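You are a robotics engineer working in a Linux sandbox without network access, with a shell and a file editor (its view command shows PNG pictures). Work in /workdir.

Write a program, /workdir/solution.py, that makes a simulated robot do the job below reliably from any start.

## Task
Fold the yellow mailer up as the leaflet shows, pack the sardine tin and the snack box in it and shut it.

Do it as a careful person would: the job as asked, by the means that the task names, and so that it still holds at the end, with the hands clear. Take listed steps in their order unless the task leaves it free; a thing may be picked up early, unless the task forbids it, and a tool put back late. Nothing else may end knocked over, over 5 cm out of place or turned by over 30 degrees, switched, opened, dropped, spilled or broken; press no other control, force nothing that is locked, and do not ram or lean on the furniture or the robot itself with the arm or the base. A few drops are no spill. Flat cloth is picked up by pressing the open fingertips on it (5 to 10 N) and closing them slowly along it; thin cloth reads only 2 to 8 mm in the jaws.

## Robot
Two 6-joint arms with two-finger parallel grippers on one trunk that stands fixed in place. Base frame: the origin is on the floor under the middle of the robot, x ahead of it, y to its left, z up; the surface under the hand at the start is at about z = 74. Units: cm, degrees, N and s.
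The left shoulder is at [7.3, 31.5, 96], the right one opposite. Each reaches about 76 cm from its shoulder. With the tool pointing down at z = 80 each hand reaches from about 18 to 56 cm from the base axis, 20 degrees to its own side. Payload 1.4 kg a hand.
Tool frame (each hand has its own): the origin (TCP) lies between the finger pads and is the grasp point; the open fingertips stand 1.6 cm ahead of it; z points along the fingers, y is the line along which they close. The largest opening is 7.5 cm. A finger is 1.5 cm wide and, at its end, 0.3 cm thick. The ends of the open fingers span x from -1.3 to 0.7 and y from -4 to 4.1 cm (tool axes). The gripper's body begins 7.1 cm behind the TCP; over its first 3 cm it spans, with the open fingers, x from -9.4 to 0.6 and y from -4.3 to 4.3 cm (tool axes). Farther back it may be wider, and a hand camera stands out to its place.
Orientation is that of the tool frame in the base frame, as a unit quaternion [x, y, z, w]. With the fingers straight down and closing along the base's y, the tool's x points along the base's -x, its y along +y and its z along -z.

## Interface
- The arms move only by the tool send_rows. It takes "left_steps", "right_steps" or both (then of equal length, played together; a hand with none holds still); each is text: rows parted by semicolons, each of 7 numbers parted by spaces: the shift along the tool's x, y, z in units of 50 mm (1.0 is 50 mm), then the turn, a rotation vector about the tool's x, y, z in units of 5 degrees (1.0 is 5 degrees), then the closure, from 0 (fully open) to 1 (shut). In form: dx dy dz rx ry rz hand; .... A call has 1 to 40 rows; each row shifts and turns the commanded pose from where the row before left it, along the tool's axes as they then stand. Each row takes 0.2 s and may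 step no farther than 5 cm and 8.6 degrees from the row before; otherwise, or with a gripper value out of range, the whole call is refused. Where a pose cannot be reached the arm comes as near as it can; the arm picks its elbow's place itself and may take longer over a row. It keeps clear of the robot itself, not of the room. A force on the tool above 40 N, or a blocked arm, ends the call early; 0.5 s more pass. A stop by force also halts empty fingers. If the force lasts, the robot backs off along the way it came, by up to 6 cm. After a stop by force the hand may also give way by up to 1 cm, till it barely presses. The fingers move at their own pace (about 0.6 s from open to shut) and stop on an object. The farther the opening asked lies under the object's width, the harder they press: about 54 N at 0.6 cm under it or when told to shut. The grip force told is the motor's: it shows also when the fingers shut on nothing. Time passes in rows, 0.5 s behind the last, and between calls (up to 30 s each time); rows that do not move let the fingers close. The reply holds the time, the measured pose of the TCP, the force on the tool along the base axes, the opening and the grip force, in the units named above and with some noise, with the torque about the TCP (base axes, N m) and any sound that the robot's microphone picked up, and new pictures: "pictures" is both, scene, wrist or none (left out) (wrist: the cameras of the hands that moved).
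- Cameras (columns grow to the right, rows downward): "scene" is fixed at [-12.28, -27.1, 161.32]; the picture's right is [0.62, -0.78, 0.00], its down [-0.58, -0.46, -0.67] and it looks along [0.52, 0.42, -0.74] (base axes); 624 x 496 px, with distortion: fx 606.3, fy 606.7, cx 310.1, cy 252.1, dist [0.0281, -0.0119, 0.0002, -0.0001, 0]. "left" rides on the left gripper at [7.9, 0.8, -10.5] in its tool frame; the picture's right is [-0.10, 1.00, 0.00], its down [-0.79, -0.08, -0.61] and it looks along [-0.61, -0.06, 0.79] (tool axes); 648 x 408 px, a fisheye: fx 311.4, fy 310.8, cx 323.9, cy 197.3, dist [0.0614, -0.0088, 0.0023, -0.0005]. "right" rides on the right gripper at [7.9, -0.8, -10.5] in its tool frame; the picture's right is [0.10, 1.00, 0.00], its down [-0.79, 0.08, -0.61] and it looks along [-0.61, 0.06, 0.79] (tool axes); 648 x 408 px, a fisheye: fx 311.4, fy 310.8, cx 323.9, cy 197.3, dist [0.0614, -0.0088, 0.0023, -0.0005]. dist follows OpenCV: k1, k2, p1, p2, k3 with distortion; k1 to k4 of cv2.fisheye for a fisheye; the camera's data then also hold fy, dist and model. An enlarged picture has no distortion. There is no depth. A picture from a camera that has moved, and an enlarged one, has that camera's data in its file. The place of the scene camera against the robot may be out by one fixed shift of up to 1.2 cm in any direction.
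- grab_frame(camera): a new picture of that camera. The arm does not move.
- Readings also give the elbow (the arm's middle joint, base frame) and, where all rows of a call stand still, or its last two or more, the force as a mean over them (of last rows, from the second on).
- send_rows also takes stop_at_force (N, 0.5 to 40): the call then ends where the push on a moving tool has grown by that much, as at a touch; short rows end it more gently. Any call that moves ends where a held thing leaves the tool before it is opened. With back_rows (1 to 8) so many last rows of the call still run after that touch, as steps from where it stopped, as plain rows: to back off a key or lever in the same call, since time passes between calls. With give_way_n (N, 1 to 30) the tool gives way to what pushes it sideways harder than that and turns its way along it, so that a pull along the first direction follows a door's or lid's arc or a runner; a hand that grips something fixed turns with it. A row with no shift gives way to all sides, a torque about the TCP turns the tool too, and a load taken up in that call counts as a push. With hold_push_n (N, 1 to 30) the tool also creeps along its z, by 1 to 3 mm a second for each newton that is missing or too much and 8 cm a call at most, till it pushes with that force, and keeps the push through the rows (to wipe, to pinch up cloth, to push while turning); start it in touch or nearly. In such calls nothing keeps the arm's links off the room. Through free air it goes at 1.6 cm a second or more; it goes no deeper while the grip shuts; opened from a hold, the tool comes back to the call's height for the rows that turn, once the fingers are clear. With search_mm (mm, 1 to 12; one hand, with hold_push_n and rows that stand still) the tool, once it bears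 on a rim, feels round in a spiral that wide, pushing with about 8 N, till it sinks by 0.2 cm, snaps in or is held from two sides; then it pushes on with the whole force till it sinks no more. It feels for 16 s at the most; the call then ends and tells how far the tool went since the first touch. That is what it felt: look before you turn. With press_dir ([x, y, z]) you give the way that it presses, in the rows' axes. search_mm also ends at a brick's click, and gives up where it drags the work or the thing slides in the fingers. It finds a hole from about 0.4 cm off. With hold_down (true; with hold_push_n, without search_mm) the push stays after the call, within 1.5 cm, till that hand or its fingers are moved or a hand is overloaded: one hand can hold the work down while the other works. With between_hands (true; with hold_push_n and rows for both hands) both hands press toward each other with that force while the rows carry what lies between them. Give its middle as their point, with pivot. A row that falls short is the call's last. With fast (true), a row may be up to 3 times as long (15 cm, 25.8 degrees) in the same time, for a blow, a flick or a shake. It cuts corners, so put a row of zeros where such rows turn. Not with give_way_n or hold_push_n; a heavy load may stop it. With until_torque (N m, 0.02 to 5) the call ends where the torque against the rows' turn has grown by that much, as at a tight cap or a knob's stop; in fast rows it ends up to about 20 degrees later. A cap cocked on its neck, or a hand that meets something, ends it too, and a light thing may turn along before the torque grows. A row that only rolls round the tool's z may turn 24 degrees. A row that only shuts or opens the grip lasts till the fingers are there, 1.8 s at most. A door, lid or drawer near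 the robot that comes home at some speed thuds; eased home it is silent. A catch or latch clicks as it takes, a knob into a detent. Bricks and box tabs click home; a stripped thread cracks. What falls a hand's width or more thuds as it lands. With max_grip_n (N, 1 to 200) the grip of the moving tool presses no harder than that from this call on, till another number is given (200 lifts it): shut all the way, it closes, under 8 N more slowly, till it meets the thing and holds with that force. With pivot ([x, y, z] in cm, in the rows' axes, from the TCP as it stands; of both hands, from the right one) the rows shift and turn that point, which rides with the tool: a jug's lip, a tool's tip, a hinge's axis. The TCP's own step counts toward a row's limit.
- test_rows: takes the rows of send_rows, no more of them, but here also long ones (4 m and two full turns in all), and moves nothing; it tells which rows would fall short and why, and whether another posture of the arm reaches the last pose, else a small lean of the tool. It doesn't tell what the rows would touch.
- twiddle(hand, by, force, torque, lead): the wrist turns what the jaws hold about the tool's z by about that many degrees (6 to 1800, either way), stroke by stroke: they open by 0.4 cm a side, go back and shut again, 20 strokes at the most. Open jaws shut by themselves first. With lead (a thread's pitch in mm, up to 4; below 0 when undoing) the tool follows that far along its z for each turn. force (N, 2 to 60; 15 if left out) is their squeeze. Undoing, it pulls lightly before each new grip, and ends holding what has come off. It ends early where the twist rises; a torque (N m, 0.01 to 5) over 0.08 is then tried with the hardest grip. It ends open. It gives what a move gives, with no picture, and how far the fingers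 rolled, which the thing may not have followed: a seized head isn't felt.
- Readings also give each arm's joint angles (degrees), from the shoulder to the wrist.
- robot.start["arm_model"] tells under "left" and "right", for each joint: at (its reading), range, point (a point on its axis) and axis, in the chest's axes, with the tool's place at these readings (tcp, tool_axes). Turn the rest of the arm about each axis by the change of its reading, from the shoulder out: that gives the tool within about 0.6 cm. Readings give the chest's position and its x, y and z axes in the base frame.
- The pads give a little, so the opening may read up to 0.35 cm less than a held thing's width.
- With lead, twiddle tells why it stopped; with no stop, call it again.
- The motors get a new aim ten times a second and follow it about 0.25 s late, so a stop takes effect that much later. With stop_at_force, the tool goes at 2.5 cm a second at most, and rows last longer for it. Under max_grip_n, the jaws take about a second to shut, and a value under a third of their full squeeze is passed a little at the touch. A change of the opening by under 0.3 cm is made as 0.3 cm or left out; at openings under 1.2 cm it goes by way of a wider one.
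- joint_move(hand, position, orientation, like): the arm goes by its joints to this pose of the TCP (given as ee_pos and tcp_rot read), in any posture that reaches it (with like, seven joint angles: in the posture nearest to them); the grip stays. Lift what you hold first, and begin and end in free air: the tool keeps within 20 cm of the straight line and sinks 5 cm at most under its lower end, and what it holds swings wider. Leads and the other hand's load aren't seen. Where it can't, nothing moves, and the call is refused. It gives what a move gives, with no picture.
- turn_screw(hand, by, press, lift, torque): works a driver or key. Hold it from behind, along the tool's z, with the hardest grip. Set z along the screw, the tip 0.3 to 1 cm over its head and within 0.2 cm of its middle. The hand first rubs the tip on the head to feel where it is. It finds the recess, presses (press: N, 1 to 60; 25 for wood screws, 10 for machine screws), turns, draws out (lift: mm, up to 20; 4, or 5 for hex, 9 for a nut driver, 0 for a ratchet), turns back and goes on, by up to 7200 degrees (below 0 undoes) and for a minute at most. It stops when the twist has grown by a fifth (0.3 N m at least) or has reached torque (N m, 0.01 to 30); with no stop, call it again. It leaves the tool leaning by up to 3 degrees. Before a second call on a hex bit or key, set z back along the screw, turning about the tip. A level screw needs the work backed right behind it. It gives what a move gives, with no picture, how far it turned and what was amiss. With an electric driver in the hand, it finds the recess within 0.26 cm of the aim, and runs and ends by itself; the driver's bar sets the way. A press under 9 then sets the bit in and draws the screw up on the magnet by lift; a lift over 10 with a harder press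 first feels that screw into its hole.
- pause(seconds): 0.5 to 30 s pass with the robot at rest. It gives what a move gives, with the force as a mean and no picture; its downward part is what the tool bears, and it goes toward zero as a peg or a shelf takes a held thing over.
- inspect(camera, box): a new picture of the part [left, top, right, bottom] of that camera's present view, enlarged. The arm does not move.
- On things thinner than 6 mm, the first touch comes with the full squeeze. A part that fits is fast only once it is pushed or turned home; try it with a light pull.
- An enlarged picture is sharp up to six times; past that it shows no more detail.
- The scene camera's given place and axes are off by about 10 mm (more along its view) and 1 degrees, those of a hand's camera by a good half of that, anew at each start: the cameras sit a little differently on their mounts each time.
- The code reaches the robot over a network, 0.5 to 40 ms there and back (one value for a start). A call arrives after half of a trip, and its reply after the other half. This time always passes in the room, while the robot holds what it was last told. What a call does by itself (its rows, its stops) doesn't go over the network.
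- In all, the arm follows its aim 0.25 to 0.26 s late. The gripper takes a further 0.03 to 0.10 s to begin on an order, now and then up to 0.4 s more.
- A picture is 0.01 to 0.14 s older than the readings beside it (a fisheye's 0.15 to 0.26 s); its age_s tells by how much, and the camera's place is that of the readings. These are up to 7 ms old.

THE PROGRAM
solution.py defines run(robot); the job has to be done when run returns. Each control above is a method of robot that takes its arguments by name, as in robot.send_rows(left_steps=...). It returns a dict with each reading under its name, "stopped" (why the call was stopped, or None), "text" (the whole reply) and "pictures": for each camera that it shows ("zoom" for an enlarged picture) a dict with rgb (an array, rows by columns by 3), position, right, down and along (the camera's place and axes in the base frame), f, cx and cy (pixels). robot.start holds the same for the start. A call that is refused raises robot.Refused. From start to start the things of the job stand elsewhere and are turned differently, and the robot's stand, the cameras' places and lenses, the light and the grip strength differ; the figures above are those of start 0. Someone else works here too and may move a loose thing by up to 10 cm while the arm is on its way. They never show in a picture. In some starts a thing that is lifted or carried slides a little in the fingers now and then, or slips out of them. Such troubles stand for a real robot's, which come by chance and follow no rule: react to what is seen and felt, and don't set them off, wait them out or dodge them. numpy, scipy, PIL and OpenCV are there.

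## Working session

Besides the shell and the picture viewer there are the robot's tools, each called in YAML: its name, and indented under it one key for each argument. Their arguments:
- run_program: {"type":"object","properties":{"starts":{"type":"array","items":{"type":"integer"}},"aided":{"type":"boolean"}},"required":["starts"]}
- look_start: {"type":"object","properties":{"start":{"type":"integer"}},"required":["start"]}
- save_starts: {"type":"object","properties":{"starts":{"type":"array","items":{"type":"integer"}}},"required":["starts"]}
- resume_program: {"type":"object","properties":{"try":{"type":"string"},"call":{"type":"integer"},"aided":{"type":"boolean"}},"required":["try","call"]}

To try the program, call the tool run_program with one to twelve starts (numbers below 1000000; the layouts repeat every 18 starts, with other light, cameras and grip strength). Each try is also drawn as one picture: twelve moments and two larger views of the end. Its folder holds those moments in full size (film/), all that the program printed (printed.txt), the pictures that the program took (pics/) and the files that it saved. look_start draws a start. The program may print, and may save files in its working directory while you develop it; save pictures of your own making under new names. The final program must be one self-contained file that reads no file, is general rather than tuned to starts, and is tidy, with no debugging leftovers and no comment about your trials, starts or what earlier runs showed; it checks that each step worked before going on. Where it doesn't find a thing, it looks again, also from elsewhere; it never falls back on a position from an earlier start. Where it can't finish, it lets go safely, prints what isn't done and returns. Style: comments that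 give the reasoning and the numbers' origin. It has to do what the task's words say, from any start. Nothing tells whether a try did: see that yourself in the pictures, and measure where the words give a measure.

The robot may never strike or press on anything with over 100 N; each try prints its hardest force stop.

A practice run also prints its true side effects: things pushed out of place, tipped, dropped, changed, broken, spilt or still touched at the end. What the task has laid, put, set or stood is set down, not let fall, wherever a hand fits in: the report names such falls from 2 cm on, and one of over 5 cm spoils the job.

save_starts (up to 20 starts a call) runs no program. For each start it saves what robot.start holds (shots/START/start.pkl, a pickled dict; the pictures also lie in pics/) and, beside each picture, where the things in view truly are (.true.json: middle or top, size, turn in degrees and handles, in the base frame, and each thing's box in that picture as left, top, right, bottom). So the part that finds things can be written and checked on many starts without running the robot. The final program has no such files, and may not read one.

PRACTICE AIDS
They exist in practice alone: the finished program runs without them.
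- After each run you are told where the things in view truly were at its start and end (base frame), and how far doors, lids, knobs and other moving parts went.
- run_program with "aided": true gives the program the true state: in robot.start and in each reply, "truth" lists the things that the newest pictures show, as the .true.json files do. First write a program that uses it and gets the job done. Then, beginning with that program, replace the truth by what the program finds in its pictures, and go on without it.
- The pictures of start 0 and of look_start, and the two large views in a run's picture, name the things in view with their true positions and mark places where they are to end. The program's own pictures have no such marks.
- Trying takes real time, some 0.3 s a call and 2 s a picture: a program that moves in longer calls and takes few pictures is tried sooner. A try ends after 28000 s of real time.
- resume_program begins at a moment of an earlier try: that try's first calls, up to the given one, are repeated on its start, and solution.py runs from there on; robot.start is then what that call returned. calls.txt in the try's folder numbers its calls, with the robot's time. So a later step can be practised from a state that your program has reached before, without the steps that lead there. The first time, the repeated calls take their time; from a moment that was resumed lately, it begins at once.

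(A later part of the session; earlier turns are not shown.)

```bash
cd /workdir; cat src/p1_base.py src/p2_box.py
```

```text
"""Folds a mailer up from its flat blank, packs a sardine tin and a snack box in it, and shuts it.

The order is the leaflet's: front and back wall up, ears in, side walls rolled over till their tabs
click; then the goods, the lid's wings, the tuck flap and the lid. Card springs back, so each crease is
bent beyond its angle, and then checked by fitting a model of the mailer to a picture. The arms are
soft and their readings some degrees off, so they are first calibrated on the blank's outline, and each
command leads its aim by what the load will bend.
"""
import re
from collections import namedtuple
from contextlib import suppress
from itertools import product

import cv2
import numpy as np
from scipy.ndimage import map_coordinates
from scipy.optimize import least_squares
from scipy.spatial.transform import Rotation

TABLE = 74.0


class Trouble(Exception):
    """A step did not turn out as it should."""


# ---------------------------------------------------------------- poses (cm, degrees)

def sind(a):
    return np.sin(np.radians(a))


def cosd(a):
    return np.cos(np.radians(a))


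def rot(x=0.0, y=0.0, z=0.0):
    return cv2.Rodrigues(np.radians([x, y, z]))[0]


def rotvec(R):
    return Rotation.from_matrix(R[:3, :3]).as_rotvec(degrees=True)


def pose(p=(0, 0, 0), R=np.eye(3)):
    T = np.eye(4)
    T[:3, :3], T[:3, 3] = R, p
    return T


def inv(T):
    return pose(-T[:3, :3].T @ T[:3, 3], T[:3, :3].T)


def apply(T, points):
    return np.asarray(points, float) @ T[:3, :3].T + T[:3, 3]


def twist(x):
    return pose(x[:3], rot(*x[3:]))


def flat(x, y, heading, z=TABLE):
    return pose([x, y, z], rot(z=heading))


def heading(T):
    return np.degrees(np.arctan2(T[1, 0], T[0, 0]))


def about(point, R):
    """The turn R about an axis through the point."""
    return pose(point, R) @ pose(-np.asarray(point, float))


def length(v):
    return np.linalg.norm(v, axis=-1)


# ---------------------------------------------------------------- the arms

TIP = np.array([0.1, 0, 1.6])           # middle of the fingers' ends, in the tool frame
DOWN = np.diag([-1.0, 1, -1])           # fingers straight down, closing along y
MIRROR = np.diag([1.0, -1, 1, 1])

# Links as robot.start["arm_model"] shows them: yaw, shoulder, elbow, wrist pitch, wrist side, roll.
UPPER_ARM, FOREARM, WRIST, ELBOW_KINK = 26.4, 25.22, 7.4, 13.76
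HAND = np.array([4.44, 0, 16.64])
# A joint's motor yields to a load (80 N m/rad in the arm, 10 in the wrist), in degrees per N m.
GIVE = np.degrees(1 / np.array([80, 80, 80, 10, 10, 10.0]))
# What the readings don't show, as expected value and spread: six joint offsets, the camera's
# seat, the arm's seat on the chest, and each joint's flex behind its motor in degrees per N m.
FIT_MEAN = np.r_[np.zeros(16), -1.4, 0, 0, 0.09, 0.08, 0.83, 1.5, 0.7]
FIT_SPREAD = np.r_[[1.5] * 6, [0.5] * 3, [0.9] * 3, [0.5] * 3, [0.7] * 3, 1e-3, 0.03, 0.04, 0.15, 0.3, 0.3]
# The joints' friction: so many degrees a joint stops short of its command.
FRICTION = np.array([0.12, 0.23, 0.22, 0.14, 0.15, 0.13])
MOST_TRIM = np.array([2.5, 2.5, 2.5, 7, 7, 5])          # degrees; about 8 N at the fingertips


def chain(sign, q):
    """Tool pose, and each joint's point and axis, at the joint angles q."""
    T, points, axes = pose([6, 30 * sign, 96]), [], []
    for offset, k, angle in (((0, 0, 0), 2, q[0]), ((2, 0, 0), 1, q[1]), ((0, 0, UPPER_ARM), 1, q[2] - ELBOW_KINK),
                             ((0, 0, FOREARM), 1, q[3] + ELBOW_KINK), ((0, 0, WRIST), 0, -q[4]), ((0, 0, 0), 2, q[5])):
        link, i, j = pose(offset), (k + 1) % 3, (k + 2) % 3
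        link[i, i] = link[j, j] = cosd(angle)
        link[j, i] = sind(angle)
        link[i, j] = -link[j, i]
        T = T @ link
        points.append(T[:3, 3])
        axes.append(T[:3, k] * (-1 if k == 0 else 1))
    return T @ pose(HAND), np.array(points), np.array(axes)


def joints(sign, T, offsets=0):
    """Joint angles (elbow up) for a tool pose, less the offsets, and the degrees left to the nearest limit."""
    x, z = T[:3, 0], T[:3, 2]
    wrist = apply(T, -HAND) - [6, 30 * sign, 96]
    yaw = np.arctan2(wrist[1], wrist[0])
    ahead, aside = np.array([np.cos(yaw), np.sin(yaw), 0]), np.array([-np.sin(yaw), np.cos(yaw), 0])
    pitch = np.arctan2(z @ ahead, z[2]) % (2 * np.pi)
    r, h = wrist @ ahead - 2 - WRIST * np.sin(pitch), wrist[2] - WRIST * np.cos(pitch)
    span = np.hypot(r, h)
    elbow = np.arccos(np.clip((span ** 2 - UPPER_ARM ** 2 - FOREARM ** 2) / (2 * UPPER_ARM * FOREARM), -1, 1))
    shoulder = np.arctan2(r, h) - np.arctan2(FOREARM * np.sin(elbow), UPPER_ARM + FOREARM * np.cos(elbow))
    x0 = ahead * np.cos(pitch) - [0, 0, np.sin(pitch)]
    q = np.degrees([yaw, shoulder, elbow, pitch - shoulder - elbow, np.arcsin(np.clip(z @ aside, -1, 1)),
                    np.arctan2(x @ np.cross(z, x0), x @ x0)]) + [0, 0, ELBOW_KINK, -ELBOW_KINK, 0, 0] - offsets
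    return q, min(88 - abs(q[3]), 88 - abs(q[4]), 118 - abs(q[5]), 175 - q[2], 118 - q[1], 88 + q[1],
                  (UPPER_ARM + FOREARM - span) * 10)


def weight_torques(T, points, axes):
    """The arm's own weight at each joint (N m), less its usual value, which the offsets take up."""
    centres = np.r_[(points[1:4] + points[2:5]) / 2, [apply(T, [-4, 0, -11])]]
    carried = np.array([1.2, 0.9, 0.45, 0.8]) * (np.array([1, 2, 3, 5]) >= np.arange(6)[:, None])   # kg
    lever = carried @ centres - carried.sum(1)[:, None] * points
    return 0.098 * (lever[:, 0] * axes[:, 1] - lever[:, 1] * axes[:, 0]) - [0, 11, 6, 0, 0, 0]


class Way:
    """A pose of the tool, with the jaws' gap and the force that the tool is to exert at its point pt."""

    def __init__(self, T, gap=None, force=(0, 0, 0), pt=TIP, torque=(0, 0, 0)):
        self.T, self.gap = T, gap
        self.force, self.pt, self.torque = (np.array(v, float) for v in (force, pt, torque))

    @property
    def point(self):
        return apply(self.T, self.pt)

    def but(self, **changes):
        return Way(**{**vars(self), **changes})

    def moved(self, frame):
        return Way(frame @ self.T, self.gap, frame[:3, :3] @ self.force, self.pt, frame[:3, :3] @ self.torque)

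    def mirrored(self):
        m = np.array([1, -1, 1])
        return Way(MIRROR @ self.T @ MIRROR, self.gap, m * self.force, m * self.pt, -m * self.torque)

    def toward(self, goal, t):
        """Part way to the goal: its point goes straight while the tool turns evenly."""
        R = self.T[:3, :3] @ rot(*t * rotvec(inv(self.T) @ goal.T))
        mix = [a + t * (b - a) for a, b in ((apply(self.T, goal.pt), goal.point), (self.force, goal.force),
                                            (self.torque, goal.torque), (self.gap, goal.gap), (self.pt, goal.pt))]
        return Way(pose(mix[0] - R @ goal.pt, R), mix[3], mix[1], mix[4], mix[2])


def way(point, R, gap=None, force=(0, 0, 0), pt=TIP):
    """The tool turned by R with its point pt at the given point."""
    return Way(pose(np.asarray(point, float) - R @ np.asarray(pt, float), R), gap, force, pt)


class Arm:
    """What is known of one arm. Poses are true ones, except 'read' and 'command'."""

    def __init__(self, name, reply):
        self.name, self.sign = name, 1 if name == "left" else -1
        self.fit = FIT_MEAN.copy()
        self.update(reply)
        self.mount = inv(self.read) @ camera_pose(reply["pictures"][name])
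        self.rest_here(self.opening, sure=True)

    def update(self, reply):
        self.read = pose(reply[self.name + "_ee_pos"], Rotation.from_quat(reply[self.name + "_tcp_rot"]).as_matrix())
        self.opening = reply[self.name + "_opening"]
        self.q = joints(self.sign, self.read)[0]

    def rest_here(self, gap, sure=False):
        self.command, self.sure, self.lead, self.trim = self.read, sure, np.zeros(6), np.zeros(6)
        self.aim = Way(self.true(), gap)
        self.aim_q = self.q

    def refit(self, fit):
        self.fit = fit
        self.aim = self.aim.but(T=self.model(self.aim_q, weight_torques(*chain(self.sign, self.aim_q)), fit))

    def seat(self, fit):
        root = np.array([6, 30 * self.sign, 92])
        return pose(root) @ twist(fit[12:18]) @ pose(-root)

    def model(self, q, torques, fit):
        return self.seat(fit) @ chain(self.sign, q + fit[:6] + fit[18:] * torques)[0]

    def true(self):
        """Where the tool is. The wrist's lag behind its command tells the load that bends it further."""
        lag = joints(self.sign, self.command)[0] - self.q - FRICTION * self.lead
        load = lag / GIVE * [0, 0, 0, 1, 1, 1]
        return self.model(self.q, weight_torques(*chain(self.sign, self.q)) - load, self.fit)

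    def camera(self):
        return self.true() @ self.mount @ twist(self.fit[6:12])

    def margin(self, w):
        return joints(self.sign, inv(self.seat(self.fit)) @ w.T, self.fit[:6])[1]

    def correct(self, gain):
        """Trims the command by a share of what the tool lacks to its aim, and tells that in cm."""
        now, seat = self.true(), inv(self.seat(self.fit))
        lack = joints(self.sign, seat @ self.aim.T)[0] - joints(self.sign, seat @ now)[0]
        self.trim = np.clip(self.trim + gain * lack, -MOST_TRIM, MOST_TRIM)
        return max(length(apply(now, self.aim.pt) - self.aim.point), 0.15 * length(rotvec(inv(now) @ self.aim.T)))

    def readings_for(self, w):
        """The joints' readings when the tool is at w and exerts its force, and the load on each joint."""
        q = joints(self.sign, inv(self.seat(self.fit)) @ w.T)[0]
        T, points, axes = chain(self.sign, q)
        load = (axes * (np.cross(apply(T, w.pt) - points, w.force) / 100 + w.torque)).sum(1)
        return q - self.fit[:6] - self.fit[18:] * (weight_torques(T, points, axes) - load), load

    def rows_to(self, w):
        """Rows that take the tool to w. The command leads by the load's give and by the friction."""
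        q, load = self.readings_for(w)
        self.lead = np.clip(self.lead + (q - self.aim_q) / 0.3, -1, 1)
        goal = chain(self.sign, q + GIVE * load + FRICTION * self.lead + self.trim)[0]
        if joints(self.sign, goal)[1] < min(0.5, joints(self.sign, self.command)[1] - 0.3):
            raise Trouble(f"the {self.name} arm can't reach there")
        step = inv(self.command) @ goal
        self.command, self.aim, self.aim_q = goal, w, q
        return step


class Rig:
    """Both arms, moved together along lists of ways."""

    def __init__(self, robot):
        self.robot, self.reply, self.clicks = robot, robot.start, 0
        self.left, self.right = self.arms = [Arm(name, robot.start) for name in ("left", "right")]

    def call(self, control, **arguments):
        try:
            reply = getattr(self.robot, control)(**arguments)
        except self.robot.Refused as refusal:
            for arm in self.arms:
                arm.rest_here(arm.aim.gap)
            raise Trouble(f"{control} was refused: {refusal}") from None
        self.clicks += reply["text"].count("click")
        if "left_ee_pos" in reply:
            self.reply = reply
            for arm in self.arms:
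                arm.update(reply)
                # After a stop, or a row that fell short, the robot takes the pose that it has for the commanded one.
                if arm.name + "_steps" in arguments and (reply["stopped"] or "out of reach" in reply["text"]):
                    arm.rest_here(arm.aim.gap)
        return reply

    def move(self, plan, step=3.0, turn=6.0, still=0, **options):
        """plan: {arm: way or ways}, played together, at most step cm and turn degrees a row."""
        plan = {arm: ways if isinstance(ways, list) else [ways] for arm, ways in plan.items()}
        before = {arm: dict(vars(arm)) for arm in plan}
        rows, ends = {arm: [] for arm in plan}, []
        try:
            for i in range(max(map(len, plan.values()))):
                self.add_leg({arm: ways[min(i, len(ways) - 1)] for arm, ways in plan.items()}, step, turn, rows)
                ends.append(max(map(len, rows.values())))
        except Trouble:
            for arm in plan:
                vars(arm).update(before[arm])
            raise
        for arm in plan:
            rows[arm] += [self.row(np.eye(4), arm.aim.gap)] * still
        for first in range(0, len(rows[arm]), 40):
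            reply = self.call("send_rows", **{arm.name + "_steps": ";".join(text[first:first + 40])
                                              for arm, text in rows.items()}, **options)
            slip = re.search(r"row (\d+) \((\w+) hand\).*left the tool", reply["stopped"] or "")
            if slip and getattr(self, slip[2]).aim.gap > 0:         # half-open jaws only guide the card: the stroke goes on
                arm, leg = getattr(self, slip[2]), np.searchsorted(ends, first + int(slip[1]))
                arm.aim = arm.aim.but(gap=arm.opening)
                return self.move({arm: ways[min(leg, len(ways) - 1):] for arm, ways in plan.items()}, step, turn, still, **options)
            if reply["stopped"] or "out of reach" in reply["text"]:
                raise Trouble(reply["stopped"] or "an arm could not go on")

    def fly(self, arm, ways):
        """Fast, through free air: straight, or by the joints where a straight line would leave their ranges."""
        path, seat, shares = [arm.aim.but(force=[0, 0, 0], torque=[0, 0, 0])], arm.seat(arm.fit), np.arange(1, 8) / 8
        for w in ways if isinstance(ways, list) else [ways]:
            last, w = path[-1], w.but(gap=path[-1].gap if w.gap is None else w.gap)
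            if min(arm.margin(last.toward(w, t)) for t in shares) < min(4, arm.margin(last), arm.margin(w)):
                a, b = (joints(arm.sign, inv(seat) @ v.T)[0] for v in (last, w))
                path += [Way(seat @ chain(arm.sign, a + t * (b - a))[0], w.gap) for t in shares]
            path.append(w)
        arm.trim = np.zeros(6)
        self.move({arm: path[1:]}, step=4, turn=8)
        # Rows are steps, so an error in the command, as after a stop, would stay. A move by the joints names the pose
        # itself. In free air the tool otherwise trails its command by less than 1 cm and 2 degrees.
        lag = inv(arm.command) @ arm.read
        if not arm.sure or length(lag[:3, 3]) > 1.2 or length(rotvec(lag)) > 2.5:
            self.call("joint_move", hand=arm.name, position=arm.command[:3, 3].tolist(), like=list(self.reply[arm.name + "_joint angles"]),
                      orientation=Rotation.from_matrix(arm.command[:3, :3]).as_quat().tolist())
            arm.sure = True

    def settle(self, plan, tries=3, within=0.15, gain=0.7, **options):
        """As move, and then makes up for what friction and loads keep the tools short of their aims."""
        for _ in range(tries):
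            self.move(plan, **options)
            plan = {arm: arm.aim for arm in plan}
            if max([arm.correct(gain) for arm in plan]) < within:
                break

    def jaws(self, arm, gap, force=200):
        """Opens or shuts the jaws, and waits till they stand still: under a light grip they are slow."""
        arm.aim = arm.aim.but(gap=gap)
        for _ in range(5):
            before = arm.opening
            self.call("send_rows", **{arm.name + "_steps": self.row(np.eye(4), gap)}, max_grip_n=force)
            if min(abs(arm.opening - before), abs(arm.opening - gap)) < 0.1:
                return

    def add_leg(self, goals, step, turn, rows):
        starts = {arm: arm.aim for arm in goals}
        goals = {arm: w if w.gap is not None else w.but(gap=arm.aim.gap) for arm, w in goals.items()}
        count = max(max(length(w.point - apply(starts[arm].T, w.pt)) / step,
                        length(rotvec(inv(starts[arm].T) @ w.T)) / turn) for arm, w in goals.items())
        count = max(1, int(np.ceil(count - 1e-6)))
        for k in range(1, count + 1):
            steps = {arm: arm.rows_to(starts[arm].toward(w, k / count)) for arm, w in goals.items()}
            # A change of the lead may make a row too long (5 cm, 8.6 degrees): it is split.
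            parts = 1 + int(max(max(length(D[:3, 3]) / 4.9, length(rotvec(D)) / 8.5) for D in steps.values()))
            for arm, D in steps.items():
                R = rot(*rotvec(D) / parts)
                rows[arm] += [self.row(pose(np.linalg.matrix_power(R.T, n) @ D[:3, 3] / parts, R), arm.aim.gap)
                              for n in range(parts)]

    @staticmethod
    def row(step, gap):
        return " ".join(f"{v:.6f}" for v in (*step[:3, 3] / 5, *rotvec(step) / 5, np.clip(1 - gap / 7.5, 0, 1)))


# ---------------------------------------------------------------- the mailer
# Its frame: origin under the middle of the floor, X toward the lid, Y to the left. The sizes
# are measured on the flat blank; a crease turns about the middle of the card's thickness.

CARD = 0.3
HALF_X, RIM, LID_CREASE, TUCK_CREASE = 6.15, 6.4, 12.44, 24.36


def symmetric(half):
    return half + [(x, -y) for x, y in half[::-1] if y]


# name: (parent, a point of the crease, direction away from the crease, outline)
PANELS = {
    "floor": (None, (0, 0), (1, 0), symmetric([(-HALF_X, 10.32), (HALF_X, 10.32)])),
    "front": ("floor", (-HALF_X, 0), (-1, 0),
              symmetric([(-11.31, 0), (-11.45, 0.55), (-11.85, 0.95), (-12.4, 1.1), (-12.4, 10.03), (-HALF_X, 10.03)])),
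    "back": ("floor", (HALF_X, 0), (1, 0), symmetric([(HALF_X, 10.03), (LID_CREASE, 10.03)])),
    "lid": ("back", (LID_CREASE, 0), (1, 0), symmetric([(LID_CREASE, 9.25), (TUCK_CREASE, 9.25)])),
    "tuck": ("lid", (TUCK_CREASE, 0), (1, 0),
             symmetric([(TUCK_CREASE, 8.76), (28.0, 8.75), (28.75, 8.57), (29.49, 8.09), (29.93, 7.4), (30.12, 6.65)])),
}
SIDE_PANELS = {
    "front ear": ("front", (-HALF_X, 10), [(-12.19, 10), (-11.96, 13.25), (-10.6, 15.71), (-6.85, 15.71),
                                           (-6.47, 15.35), (-6.47, 10)]),
    "back ear": ("back", (HALF_X, 10), [(6.47, 10), (6.47, 15.35), (6.85, 15.71), (10.66, 15.71), (12.04, 13.25),
                                        (12.25, 10)]),
    "outer": ("floor", (0, 10.32), [(-6.3, 10.32), (-6.3, 16.65), (6.3, 16.65), (6.3, 10.32)]),
    "top": ("outer", (0, 16.63), [(-5.87, 16.63), (-5.87, 17.31), (5.87, 17.31), (5.87, 16.63)]),
    "inner": ("top", (0, 17.31), [(-5.87, 17.31), (-5.57, 23.37), (-4.55, 23.37), (-4.4, 23.75), (-2.1, 23.75),
                                  (-1.95, 23.37), (1.95, 23.37), (2.1, 23.75), (4.4, 23.75), (4.55, 23.37),
                                  (5.57, 23.37), (5.87, 17.31)]),
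    "wing": ("lid", (LID_CREASE, 9.21), [(12.7, 9.21), (12.9, 10.15), (13.29, 11.03), (13.99, 11.91), (15.04, 12.86),
                                         (16.49, 13.85), (17.8, 14.59), (21.88, 14.59), (23.74, 9.21)]),
}
PANELS.update({f"{side} {name}": (f"{side} {parent}" if parent in SIDE_PANELS else parent, (x, sign * y), (0, sign),
                                  [(a, sign * b) for a, b in outline])
               for side, sign in (("left", 1), ("right", -1))
               for name, (parent, (x, y), outline) in SIDE_PANELS.items()})


def fold(angles):
    """For each panel, the motion that takes it from its place in the flat blank to its folded place."""
    placed = {None: np.eye(4)}
    for name, (parent, crease, (dx, dy), _) in PANELS.items():
        a = angles.get(name, 0)
        placed[name] = placed[parent] @ about([*crease, CARD / 2], rot(a * dy, -a * dx)) if a else placed[parent]
    return placed


def on_panel(name, angles, x, y, off=0.0):
    """The point (x, y) of the flat blank when folded, off cm away from the panel's outer face."""
    return apply(fold(angles)[name], [x, y, -off])
```

```bash
cd /workdir; cat src/p3_vision.py
```

```text
# ---------------------------------------------------------------- seeing

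def camera_pose(picture):
    axes = np.array([picture["right"], picture["down"], picture["along"]]).T
    return pose(picture["position"], Rotation.from_matrix(axes).as_matrix())


# The bench as a map: x and y of its cells, 1 cm each.
MAP_X, MAP_Y = np.arange(-10.0, 96), np.arange(-75.0, 76)


MAT = np.float32([0.82, 1, 0.84])           # the bench mat's red, green and blue, as shares of its green


def balanced(rgb):
    """The picture smoothed, rid of its camera's colour cast, and brightened if it is dim."""
    rgb = cv2.GaussianBlur(rgb.astype(np.float32), (0, 0), 0.7)
    tint = rgb / (rgb[..., 1:2] + 1e-6)
    mat = (np.abs(tint - MAT).max(2) < 0.11) & (rgb[..., 1] > 45)
    if mat.mean() > 0.05:
        rgb *= MAT / np.median(tint[mat], 0)
    return rgb * np.float32(max(1, 200 / np.percentile(rgb.max(2), 95)))


class View:
    """A picture, the pose of its camera, and which of its pixels have which thing's colour."""

    def __init__(self, picture, arm=None):
        self.lens, self.arm = picture, arm
        self.camera, self.q = (arm.camera(), arm.q) if arm else (camera_pose(picture), None)
        self.blank = None       # the flat blank's frame as this camera saw it, and at which of its places
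        self.rgb = balanced(picture["rgb"])
        hue, saturation, value = np.moveaxis(cv2.cvtColor(self.rgb, cv2.COLOR_RGB2HSV), -1, 0)
        # Card in the shade of card is orange; wood has that hue too, but is paler.
        self.yellow = (hue > np.where(saturation > 0.75, 24, 33)) & (hue < 68) & (saturation > 0.55) & (value > 40)
        self.green = (hue > 80) & (hue < 175) & (saturation > 0.1) & (saturation < 0.6) & (value > 45)
        self.blue = ((hue > 200) & (hue < 240) & (value > 70)) * saturation
        self.red = (((hue < 13) | (hue > 340)) & (value > 30)) * saturation
        self.dark = (value < 85) & ~(self.yellow | self.green)          # a hand, mostly

    def project(self, points, camera=None):
        x, y, z = np.moveaxis(apply(inv(self.camera if camera is None else camera), points), -1, 0)
        k, r = self.lens.get("dist", np.zeros(5)), np.hypot(x, y) + 1e-9
        if self.lens.get("model") == "fisheye":
            t = np.arctan2(r, z)
            scale = t * np.polyval([k[3], k[2], k[1], k[0], 1], t * t) / r
        else:
            z = np.maximum(z, 0.7 * r)          # what lies far outside stays outside
            scale = np.polyval([k[1], k[0], 1], (r / z) ** 2) / z
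        f = self.lens["f"]
        return np.stack([f * x * scale + self.lens["cx"], self.lens.get("fy", f) * y * scale + self.lens["cy"]], -1)

    def at(self, layer, points):
        """The layer's values where the points show; 0 outside the picture."""
        return self.at_pixels(layer, self.project(points))

    @staticmethod
    def at_pixels(layer, u):
        return map_coordinates(layer.astype(np.float32), [u[..., 1], u[..., 0]], order=1)

    def from_above(self, layer, z=TABLE, xs=MAP_X, ys=MAP_Y):
        return self.at(layer, np.stack([*np.meshgrid(xs, ys, indexing="ij"), np.full((len(xs), len(ys)), z)], -1))


def footprint(frame, xs=MAP_X, ys=MAP_Y):
    """The cells that the flat blank covers."""
    return panel_at(apply(inv(frame), np.stack([*np.meshgrid(xs, ys, indexing="ij"), np.zeros((len(xs), len(ys)))], -1))) >= 0


def draw_panels():
    """The flat blank at 20 pixels a cm, each panel drawn with its number."""
    image = np.full((1400, 1400), -1, np.int16)
    for number, (*_, outline) in enumerate(PANELS.values()):
        cv2.fillPoly(image, [np.round(np.array(outline)[:, ::-1] * 20 + 700).astype(np.int32)], number)
    return image


def panel_at(points):
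    i = np.clip(np.round(points[..., :2] * 20 + 700), 0, 1399).astype(int)
    return PANEL_IMAGE[i[..., 0], i[..., 1]]


def edge_samples():
    """Points every 0.6 cm along all panels' edges: panel's number, point, direction, outward direction."""
    found = []
    for number, (*_, outline) in enumerate(PANELS.values()):
        corners = np.c_[outline, np.zeros(len(outline))]
        sense = np.sign(np.cross(corners, np.roll(corners, -1, 0))[:, 2].sum())
        for a, b in zip(corners, np.roll(corners, -1, 0)):
            along = (b - a) / length(b - a)
            for t in np.linspace(0, 1, int(length(b - a) / 0.6) + 2)[1:-1]:
                found.append((number, a + t * (b - a), along, sense * np.cross(along, [0, 0, 1])))
    return [np.array(column) for column in zip(*found)]


PANEL_IMAGE = draw_panels()
EDGE_PANEL, EDGE_POINT, EDGE_ALONG, EDGE_OUT = edge_samples()


def find_blank(views, near=None):
    """The flat blank's frame to 1 cm and 2 degrees: its shape is to be yellow, a band round it not."""
    seen = np.clip(sum(v.from_above(1.0 * v.yellow - v.green, TABLE + CARD) for v in views), -1, 1).astype(np.float32)
    cells, best = np.arange(-34.0, 35), (-np.inf,)
    for angle in np.arange(-180, 180, 4) if near is None else heading(near) + np.arange(-30, 31, 3):
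        inside = footprint(flat(0, 0, angle), cells, cells).astype(np.float32)
        score = cv2.filter2D(seen, -1, 2 * inside - cv2.dilate(inside, np.ones((7, 7))), borderType=cv2.BORDER_CONSTANT)
        i, j = np.unravel_index(score.argmax(), score.shape)
        best = max(best, (score[i, j] / inside.sum(), MAP_X[i], MAP_Y[j], angle))
    return flat(*best[1:]) if best[0] > 0.4 else None


class Item:
    """One of the goods. Both are 2 cm high; patch is the size of what has its colour, seen from above."""

    def __init__(self, name, colour, patch, width, grip, coloured_sides):
        self.name, self.colour, self.patch, self.width, self.grip = name, colour, patch, width, grip
        self.coloured_sides, self.frame = coloured_sides, None


def colour_patches(view, colour, z):
    """Outlines, seen from above at the height z, of what has the colour fully or, as under glare, faintly."""
    xs, ys = np.arange(12, 85, 0.15), np.arange(-65, 75, 0.15)
    strength = view.from_above(getattr(view, colour), z, xs, ys)
    for least in (0.33, 0.14):
        mask = cv2.morphologyEx((strength > least).astype(np.uint8), cv2.MORPH_OPEN, np.ones((3, 3)))
        for contour in cv2.findContours(cv2.morphologyEx(mask, cv2.MORPH_CLOSE, np.ones((9, 9))), cv2.RETR_EXTERNAL,
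                                        cv2.CHAIN_APPROX_SIMPLE)[0]:
            j, i, columns, rows = cv2.boundingRect(contour)
            if 25 < cv2.contourArea(contour) * 0.15 ** 2 < 200 and (strength[i:i + rows, j:j + columns] > 0.33).mean() > 0.08:
                yield (cv2.convexHull(contour)[:, 0, ::-1] * 0.15 + [xs[0], ys[0]]).astype(np.float32)


def find_item(view, item, level=0.0, expected=False):
    """The item's frame, with X along it, and how doubtful that is, by its size and distance; None if it doesn't show whole."""
    eye, z, found = view.camera[:3, 3], TABLE + level + 2, []
    for shape in colour_patches(view, item.colour, z):
        if item.coloured_sides:         # the top is where the outline, laid on the top's and on the foot's level, overlaps
            foot = (eye[:2] + (shape - eye[:2]) * (eye[2] - z + 2) / (eye[2] - z)).astype(np.float32)
            area, shape = cv2.intersectConvexConvex(shape, foot)
            if area < 20:
                continue
        (x, y), (a, b), angle = cv2.minAreaRect(shape)
        frame = flat(x, y, angle if a > b else angle + 90, TABLE + level)
        off = max(abs(max(a, b) - item.patch[0]), abs(min(a, b) - item.patch[1]))
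        if expected and length(item.frame[:2, 3] - [x, y]) < 7:
            off /= 2
        else:
            # A can's side may have the same size and colour, but its lid, not the bench, shows behind it.
            around = [[7.2 * np.clip(1.5 * cosd(t), -1, 1), 4 * np.clip(1.5 * sind(t), -1, 1), 2] for t in range(0, 360, 9)]
            usual = view.green | view.yellow | view.dark | (getattr(view, item.colour) > 0.33)
            off += 5 * (1 - view.at(usual, apply(frame, around)).mean()) + 9 * (length(eye[:2] - [x, y]) > 1.7 * (eye[2] - z))
        if off < 0.8 + 0.012 * length(eye - frame[:3, 3]):
            found.append((off + length(eye - frame[:3, 3]) / 30, frame))
    return min(found, key=lambda f: f[0])[::-1] if found else None


def panel_frames(angles):
    placed = fold(angles)
    return np.array([placed[name] for name in PANELS])


def outline(frames, eye):
    """The edge samples that stand against the background as seen from the eye (mailer's frame)."""
    F = frames[EDGE_PANEL]
    along, out = (np.einsum("nij,nj->ni", F[:, :3, :3], v) for v in (EDGE_ALONG, EDGE_OUT))
    ray = np.einsum("nij,nj->ni", F[:, :3, :3], EDGE_POINT) + F[:, :3, 3] - eye
    facing = (ray * F[:, :3, 2]).sum(1) / length(ray)
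    flat_points = EDGE_POINT + np.outer(facing < 0, [0, 0, CARD])        # on the face that is seen
    ray += F[:, :3, 2] * flat_points[:, 2:]
    side = np.cross(ray, along)
    side *= (np.sign((side * out).sum(1)) / length(side))[:, None]
    free = np.abs(facing) > 0.2
    for number, frame in enumerate(frames):
        start = apply(inv(frame), eye)
        for offset in (0.35, 0.8):
            d = (ray + offset * side) @ frame[:3, :3]
            t = (CARD / 2 - start[2]) / (d[:, 2] + 1e-9)
            free &= (t < 0) | (panel_at(start + t[:, None] * d) != number)
    return EDGE_PANEL[free], flat_points[free], side[free]


def mismatches(view, frames, angles):
    """For each frame, the number of pixels that are yellow outside the mailer's model, or neither yellow nor a hand inside it."""
    F = panel_frames(angles)[EDGE_PANEL]
    points = np.einsum("nij,nj->ni", F[:, :3, :3], EDGE_POINT + [0, 0, CARD / 2]) + F[:, :3, 3]
    gain, counts = (~(view.yellow | view.dark)).astype(np.int8) - view.yellow, []
    for frame in frames:
        inside, pixels = np.zeros(gain.shape, np.uint8), np.round(view.project(apply(frame, points))).astype(np.int32)
        for number in range(len(PANELS)):
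            cv2.fillPoly(inside, [pixels[EDGE_PANEL == number]], 1)
        counts.append(gain[inside.view(bool)].sum(dtype=int))
    return np.array(counts) + view.yellow.sum()


def scan_angles(view, frame, angles, creases):
    """Tries each crease at every 8 degrees. Where the picture doesn't tell, it keeps its expected angle."""
    for name in creases:
        best = min((angles[name], *range(0, 105, 8)),
                   key=lambda a: mismatches(view, [frame], {**angles, name: a})[0] + 150 * (a != angles[name]))
        angles = {**angles, name: best}
    return angles


def find_edges(view, pixels, normals, reach):
    """Where, within reach along each normal, the card's yellow ends against something that is no hand."""
    s = np.arange(-reach - 4, reach + 4.01, 0.5)
    line = pixels[:, None] + s[None, :, None] * normals[:, None]
    R, G, B = (map_coordinates(view.rgb[..., c], [line[..., 1], line[..., 0]], order=1, cval=np.nan) for c in range(3))
    yellow = np.minimum(R, G) - B
    inner, outer = np.s_[:, :-16], np.s_[:, 16:]
    drop = np.nan_to_num(yellow[:, 6:-10] - yellow[:, 10:-6]) * (yellow[inner] > 35) * (yellow[outer] < 0.35 * yellow[inner])
    drop *= (G[outer] > 0.45 * G[inner]) | (G[outer] > 1.15 * R[outer])
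    k, i = np.clip(drop.argmax(1), 1, drop.shape[1] - 2), np.arange(len(pixels))
    a, b, c = drop[i, k - 1], drop[i, k], drop[i, k + 1]
    found = (b > 14) & (a > 0) & (c > 0) & (b >= a) & (b >= c)
    return pixels + (s[8:-8][k] + 0.25 * (a - c) / np.where(found, a - 2 * b + c - 1e-6, 1))[:, None] * normals, found


# count: how many of the outline's points lie on an edge in the picture; share: of all that are in sight.
Fit = namedtuple("Fit", "frame angles count share")


def fit_outline(view, frame, angles, spread, loose, reaches):
    """Moves the mailer's frame and its loose creases till its outline lies on the picture's edges.

    spread (x, y, z, three turns) and loose {crease: degrees} tell how far off these may be."""
    x, spread = np.zeros(6 + len(loose)), np.r_[spread, list(loose.values())]

    def model(x):
        return frame @ twist(x[:6]), {**angles, **{name: angles[name] + d for name, d in zip(loose, x[6:])}}

    def show(x, panels, points, shift=0):
        moved, turned = model(x)
        F = panel_frames(turned)[panels]
        return view.project(apply(moved, np.einsum("nij,nj->ni", F[:, :3, :3], points) + F[:, :3, 3] + shift))

    for reach in reaches:
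        moved, turned = model(x)
        panels, points, sides = outline(panel_frames(turned), apply(inv(moved), view.camera[:3, 3]))
        pixels = show(x, panels, points)
        normals = show(x, panels, points, 0.05 * sides) - pixels
        normals /= length(normals)[:, None]
        edges, found = find_edges(view, pixels, normals, reach)
        in_sight = np.minimum(*(view.at_pixels(~view.dark, pixels + k * normals) for k in (-4, 5))) > 0.5
        panels, points, edges, normals = panels[found], points[found], edges[found], normals[found]
        soft = max(0.5, reach / 6)
        for _ in range(4):          # Gauss-Newton; points far off count less
            pixels = show(x, panels, points)
            miss = ((edges - pixels) * normals).sum(1)
            J = np.array([((show(x + 0.01 * e, panels, points) - pixels) * normals).sum(1) / 0.01 for e in np.eye(len(x))]).T
            weight = 1 / (1 + (miss / soft) ** 2) / (3 * soft) ** 2         # neighbouring points err together
            H = J.T @ (J * weight[:, None]) + np.diag(spread ** -2.0)
            x = x + np.linalg.solve(H, J.T @ (weight * miss) - x / spread ** 2)
    count = int((np.abs(miss) < 1.5).sum())
    return Fit(*model(x), count, count / max(1, (in_sight | found).sum()))


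def find_fingertips(views, mount, opening):
    """Each open finger's end in the tool frame and in the picture. Of all the pictures only the fingers stay dark."""
    bright, tips = np.percentile([v.rgb[..., 1] for v in views], 75, axis=0).astype(np.float32), []
    for sign in (1, -1):
        point = np.array([0.65, sign * (opening / 2 + 0.1), 1.55])
        u, v = np.round(views[0].project(point, mount)).astype(int) - 75         # 3.5 cm around where it should show
        patch = cv2.resize(bright[v:v + 170, u:u + 150], None, fx=6, fy=6)
        blobs = cv2.connectedComponents((patch < (np.percentile(patch[-240:], 8) + np.median(patch[:450])) / 2).astype(np.uint8))[1]
        if blobs[-1].any():
            finger = blobs == np.bincount(blobs[-1][blobs[-1] > 0]).argmax()
            row = np.flatnonzero(finger.any(1))[0]
            column = np.nonzero(finger[row:row + 12])[1].mean()
            tips.append((point, np.array([u + (column + 0.5) / 6 - 0.5, v + row / 6 - 0.5])))
    return tips


def calibrate(arms, views, places):
    """Fits both arms to what their cameras saw of the blank, and gives the blank's places more exactly."""
    views = {arm: [view for view in views if view.arm is arm] for arm in arms}
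    tips = {arm: find_fingertips(views[arm], arm.mount, 7.5) for arm in arms}
    weights = {view: weight_torques(*chain(arm.sign, view.q)) for arm in arms for view in views[arm]}

    def blanks(x):
        return [frame @ flat(*d, 0) for frame, d in zip(places, x[48:].reshape(-1, 3))]

    def misses(x):
        out, where = [0.1 * x[48:]], blanks(x)
        for arm, fit in zip(arms, x[:48].reshape(2, 24)):
            mount = arm.mount @ twist(fit[6:12])
            for view in views[arm]:
                if view.blank:
                    D = inv(arm.model(view.q, weights[view], fit)) @ where[view.blank[1]] @ inv(mount @ view.blank[0])
                    out += [D[:3, 3] / 0.06, np.degrees(cv2.Rodrigues(D[:3, :3])[0].ravel()) / 0.15]
            out += [(fit - FIT_MEAN) / FIT_SPREAD] + [(views[arm][0].project(p, mount) - pixel) / 0.5 for p, pixel in tips[arm]]
        return np.concatenate(out)

    best = least_squares(misses, np.concatenate([arm.fit for arm in arms] + [np.zeros(3 * len(places))]),
                         loss="soft_l1", f_scale=3, max_nfev=15)
    calibrate.rms = np.sqrt(np.mean(best.fun ** 2))  # DEV
    if np.mean(best.fun ** 2) > 4:
        raise Trouble("the views of the blank don't agree")
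    for arm, fit in zip(arms, best.x[:48].reshape(2, 24)):
        arm.refit(fit)
        for view in views[arm]:
            view.camera = arm.model(view.q, weights[view], fit) @ arm.mount @ twist(fit[6:12])
    return blanks(best.x)
```

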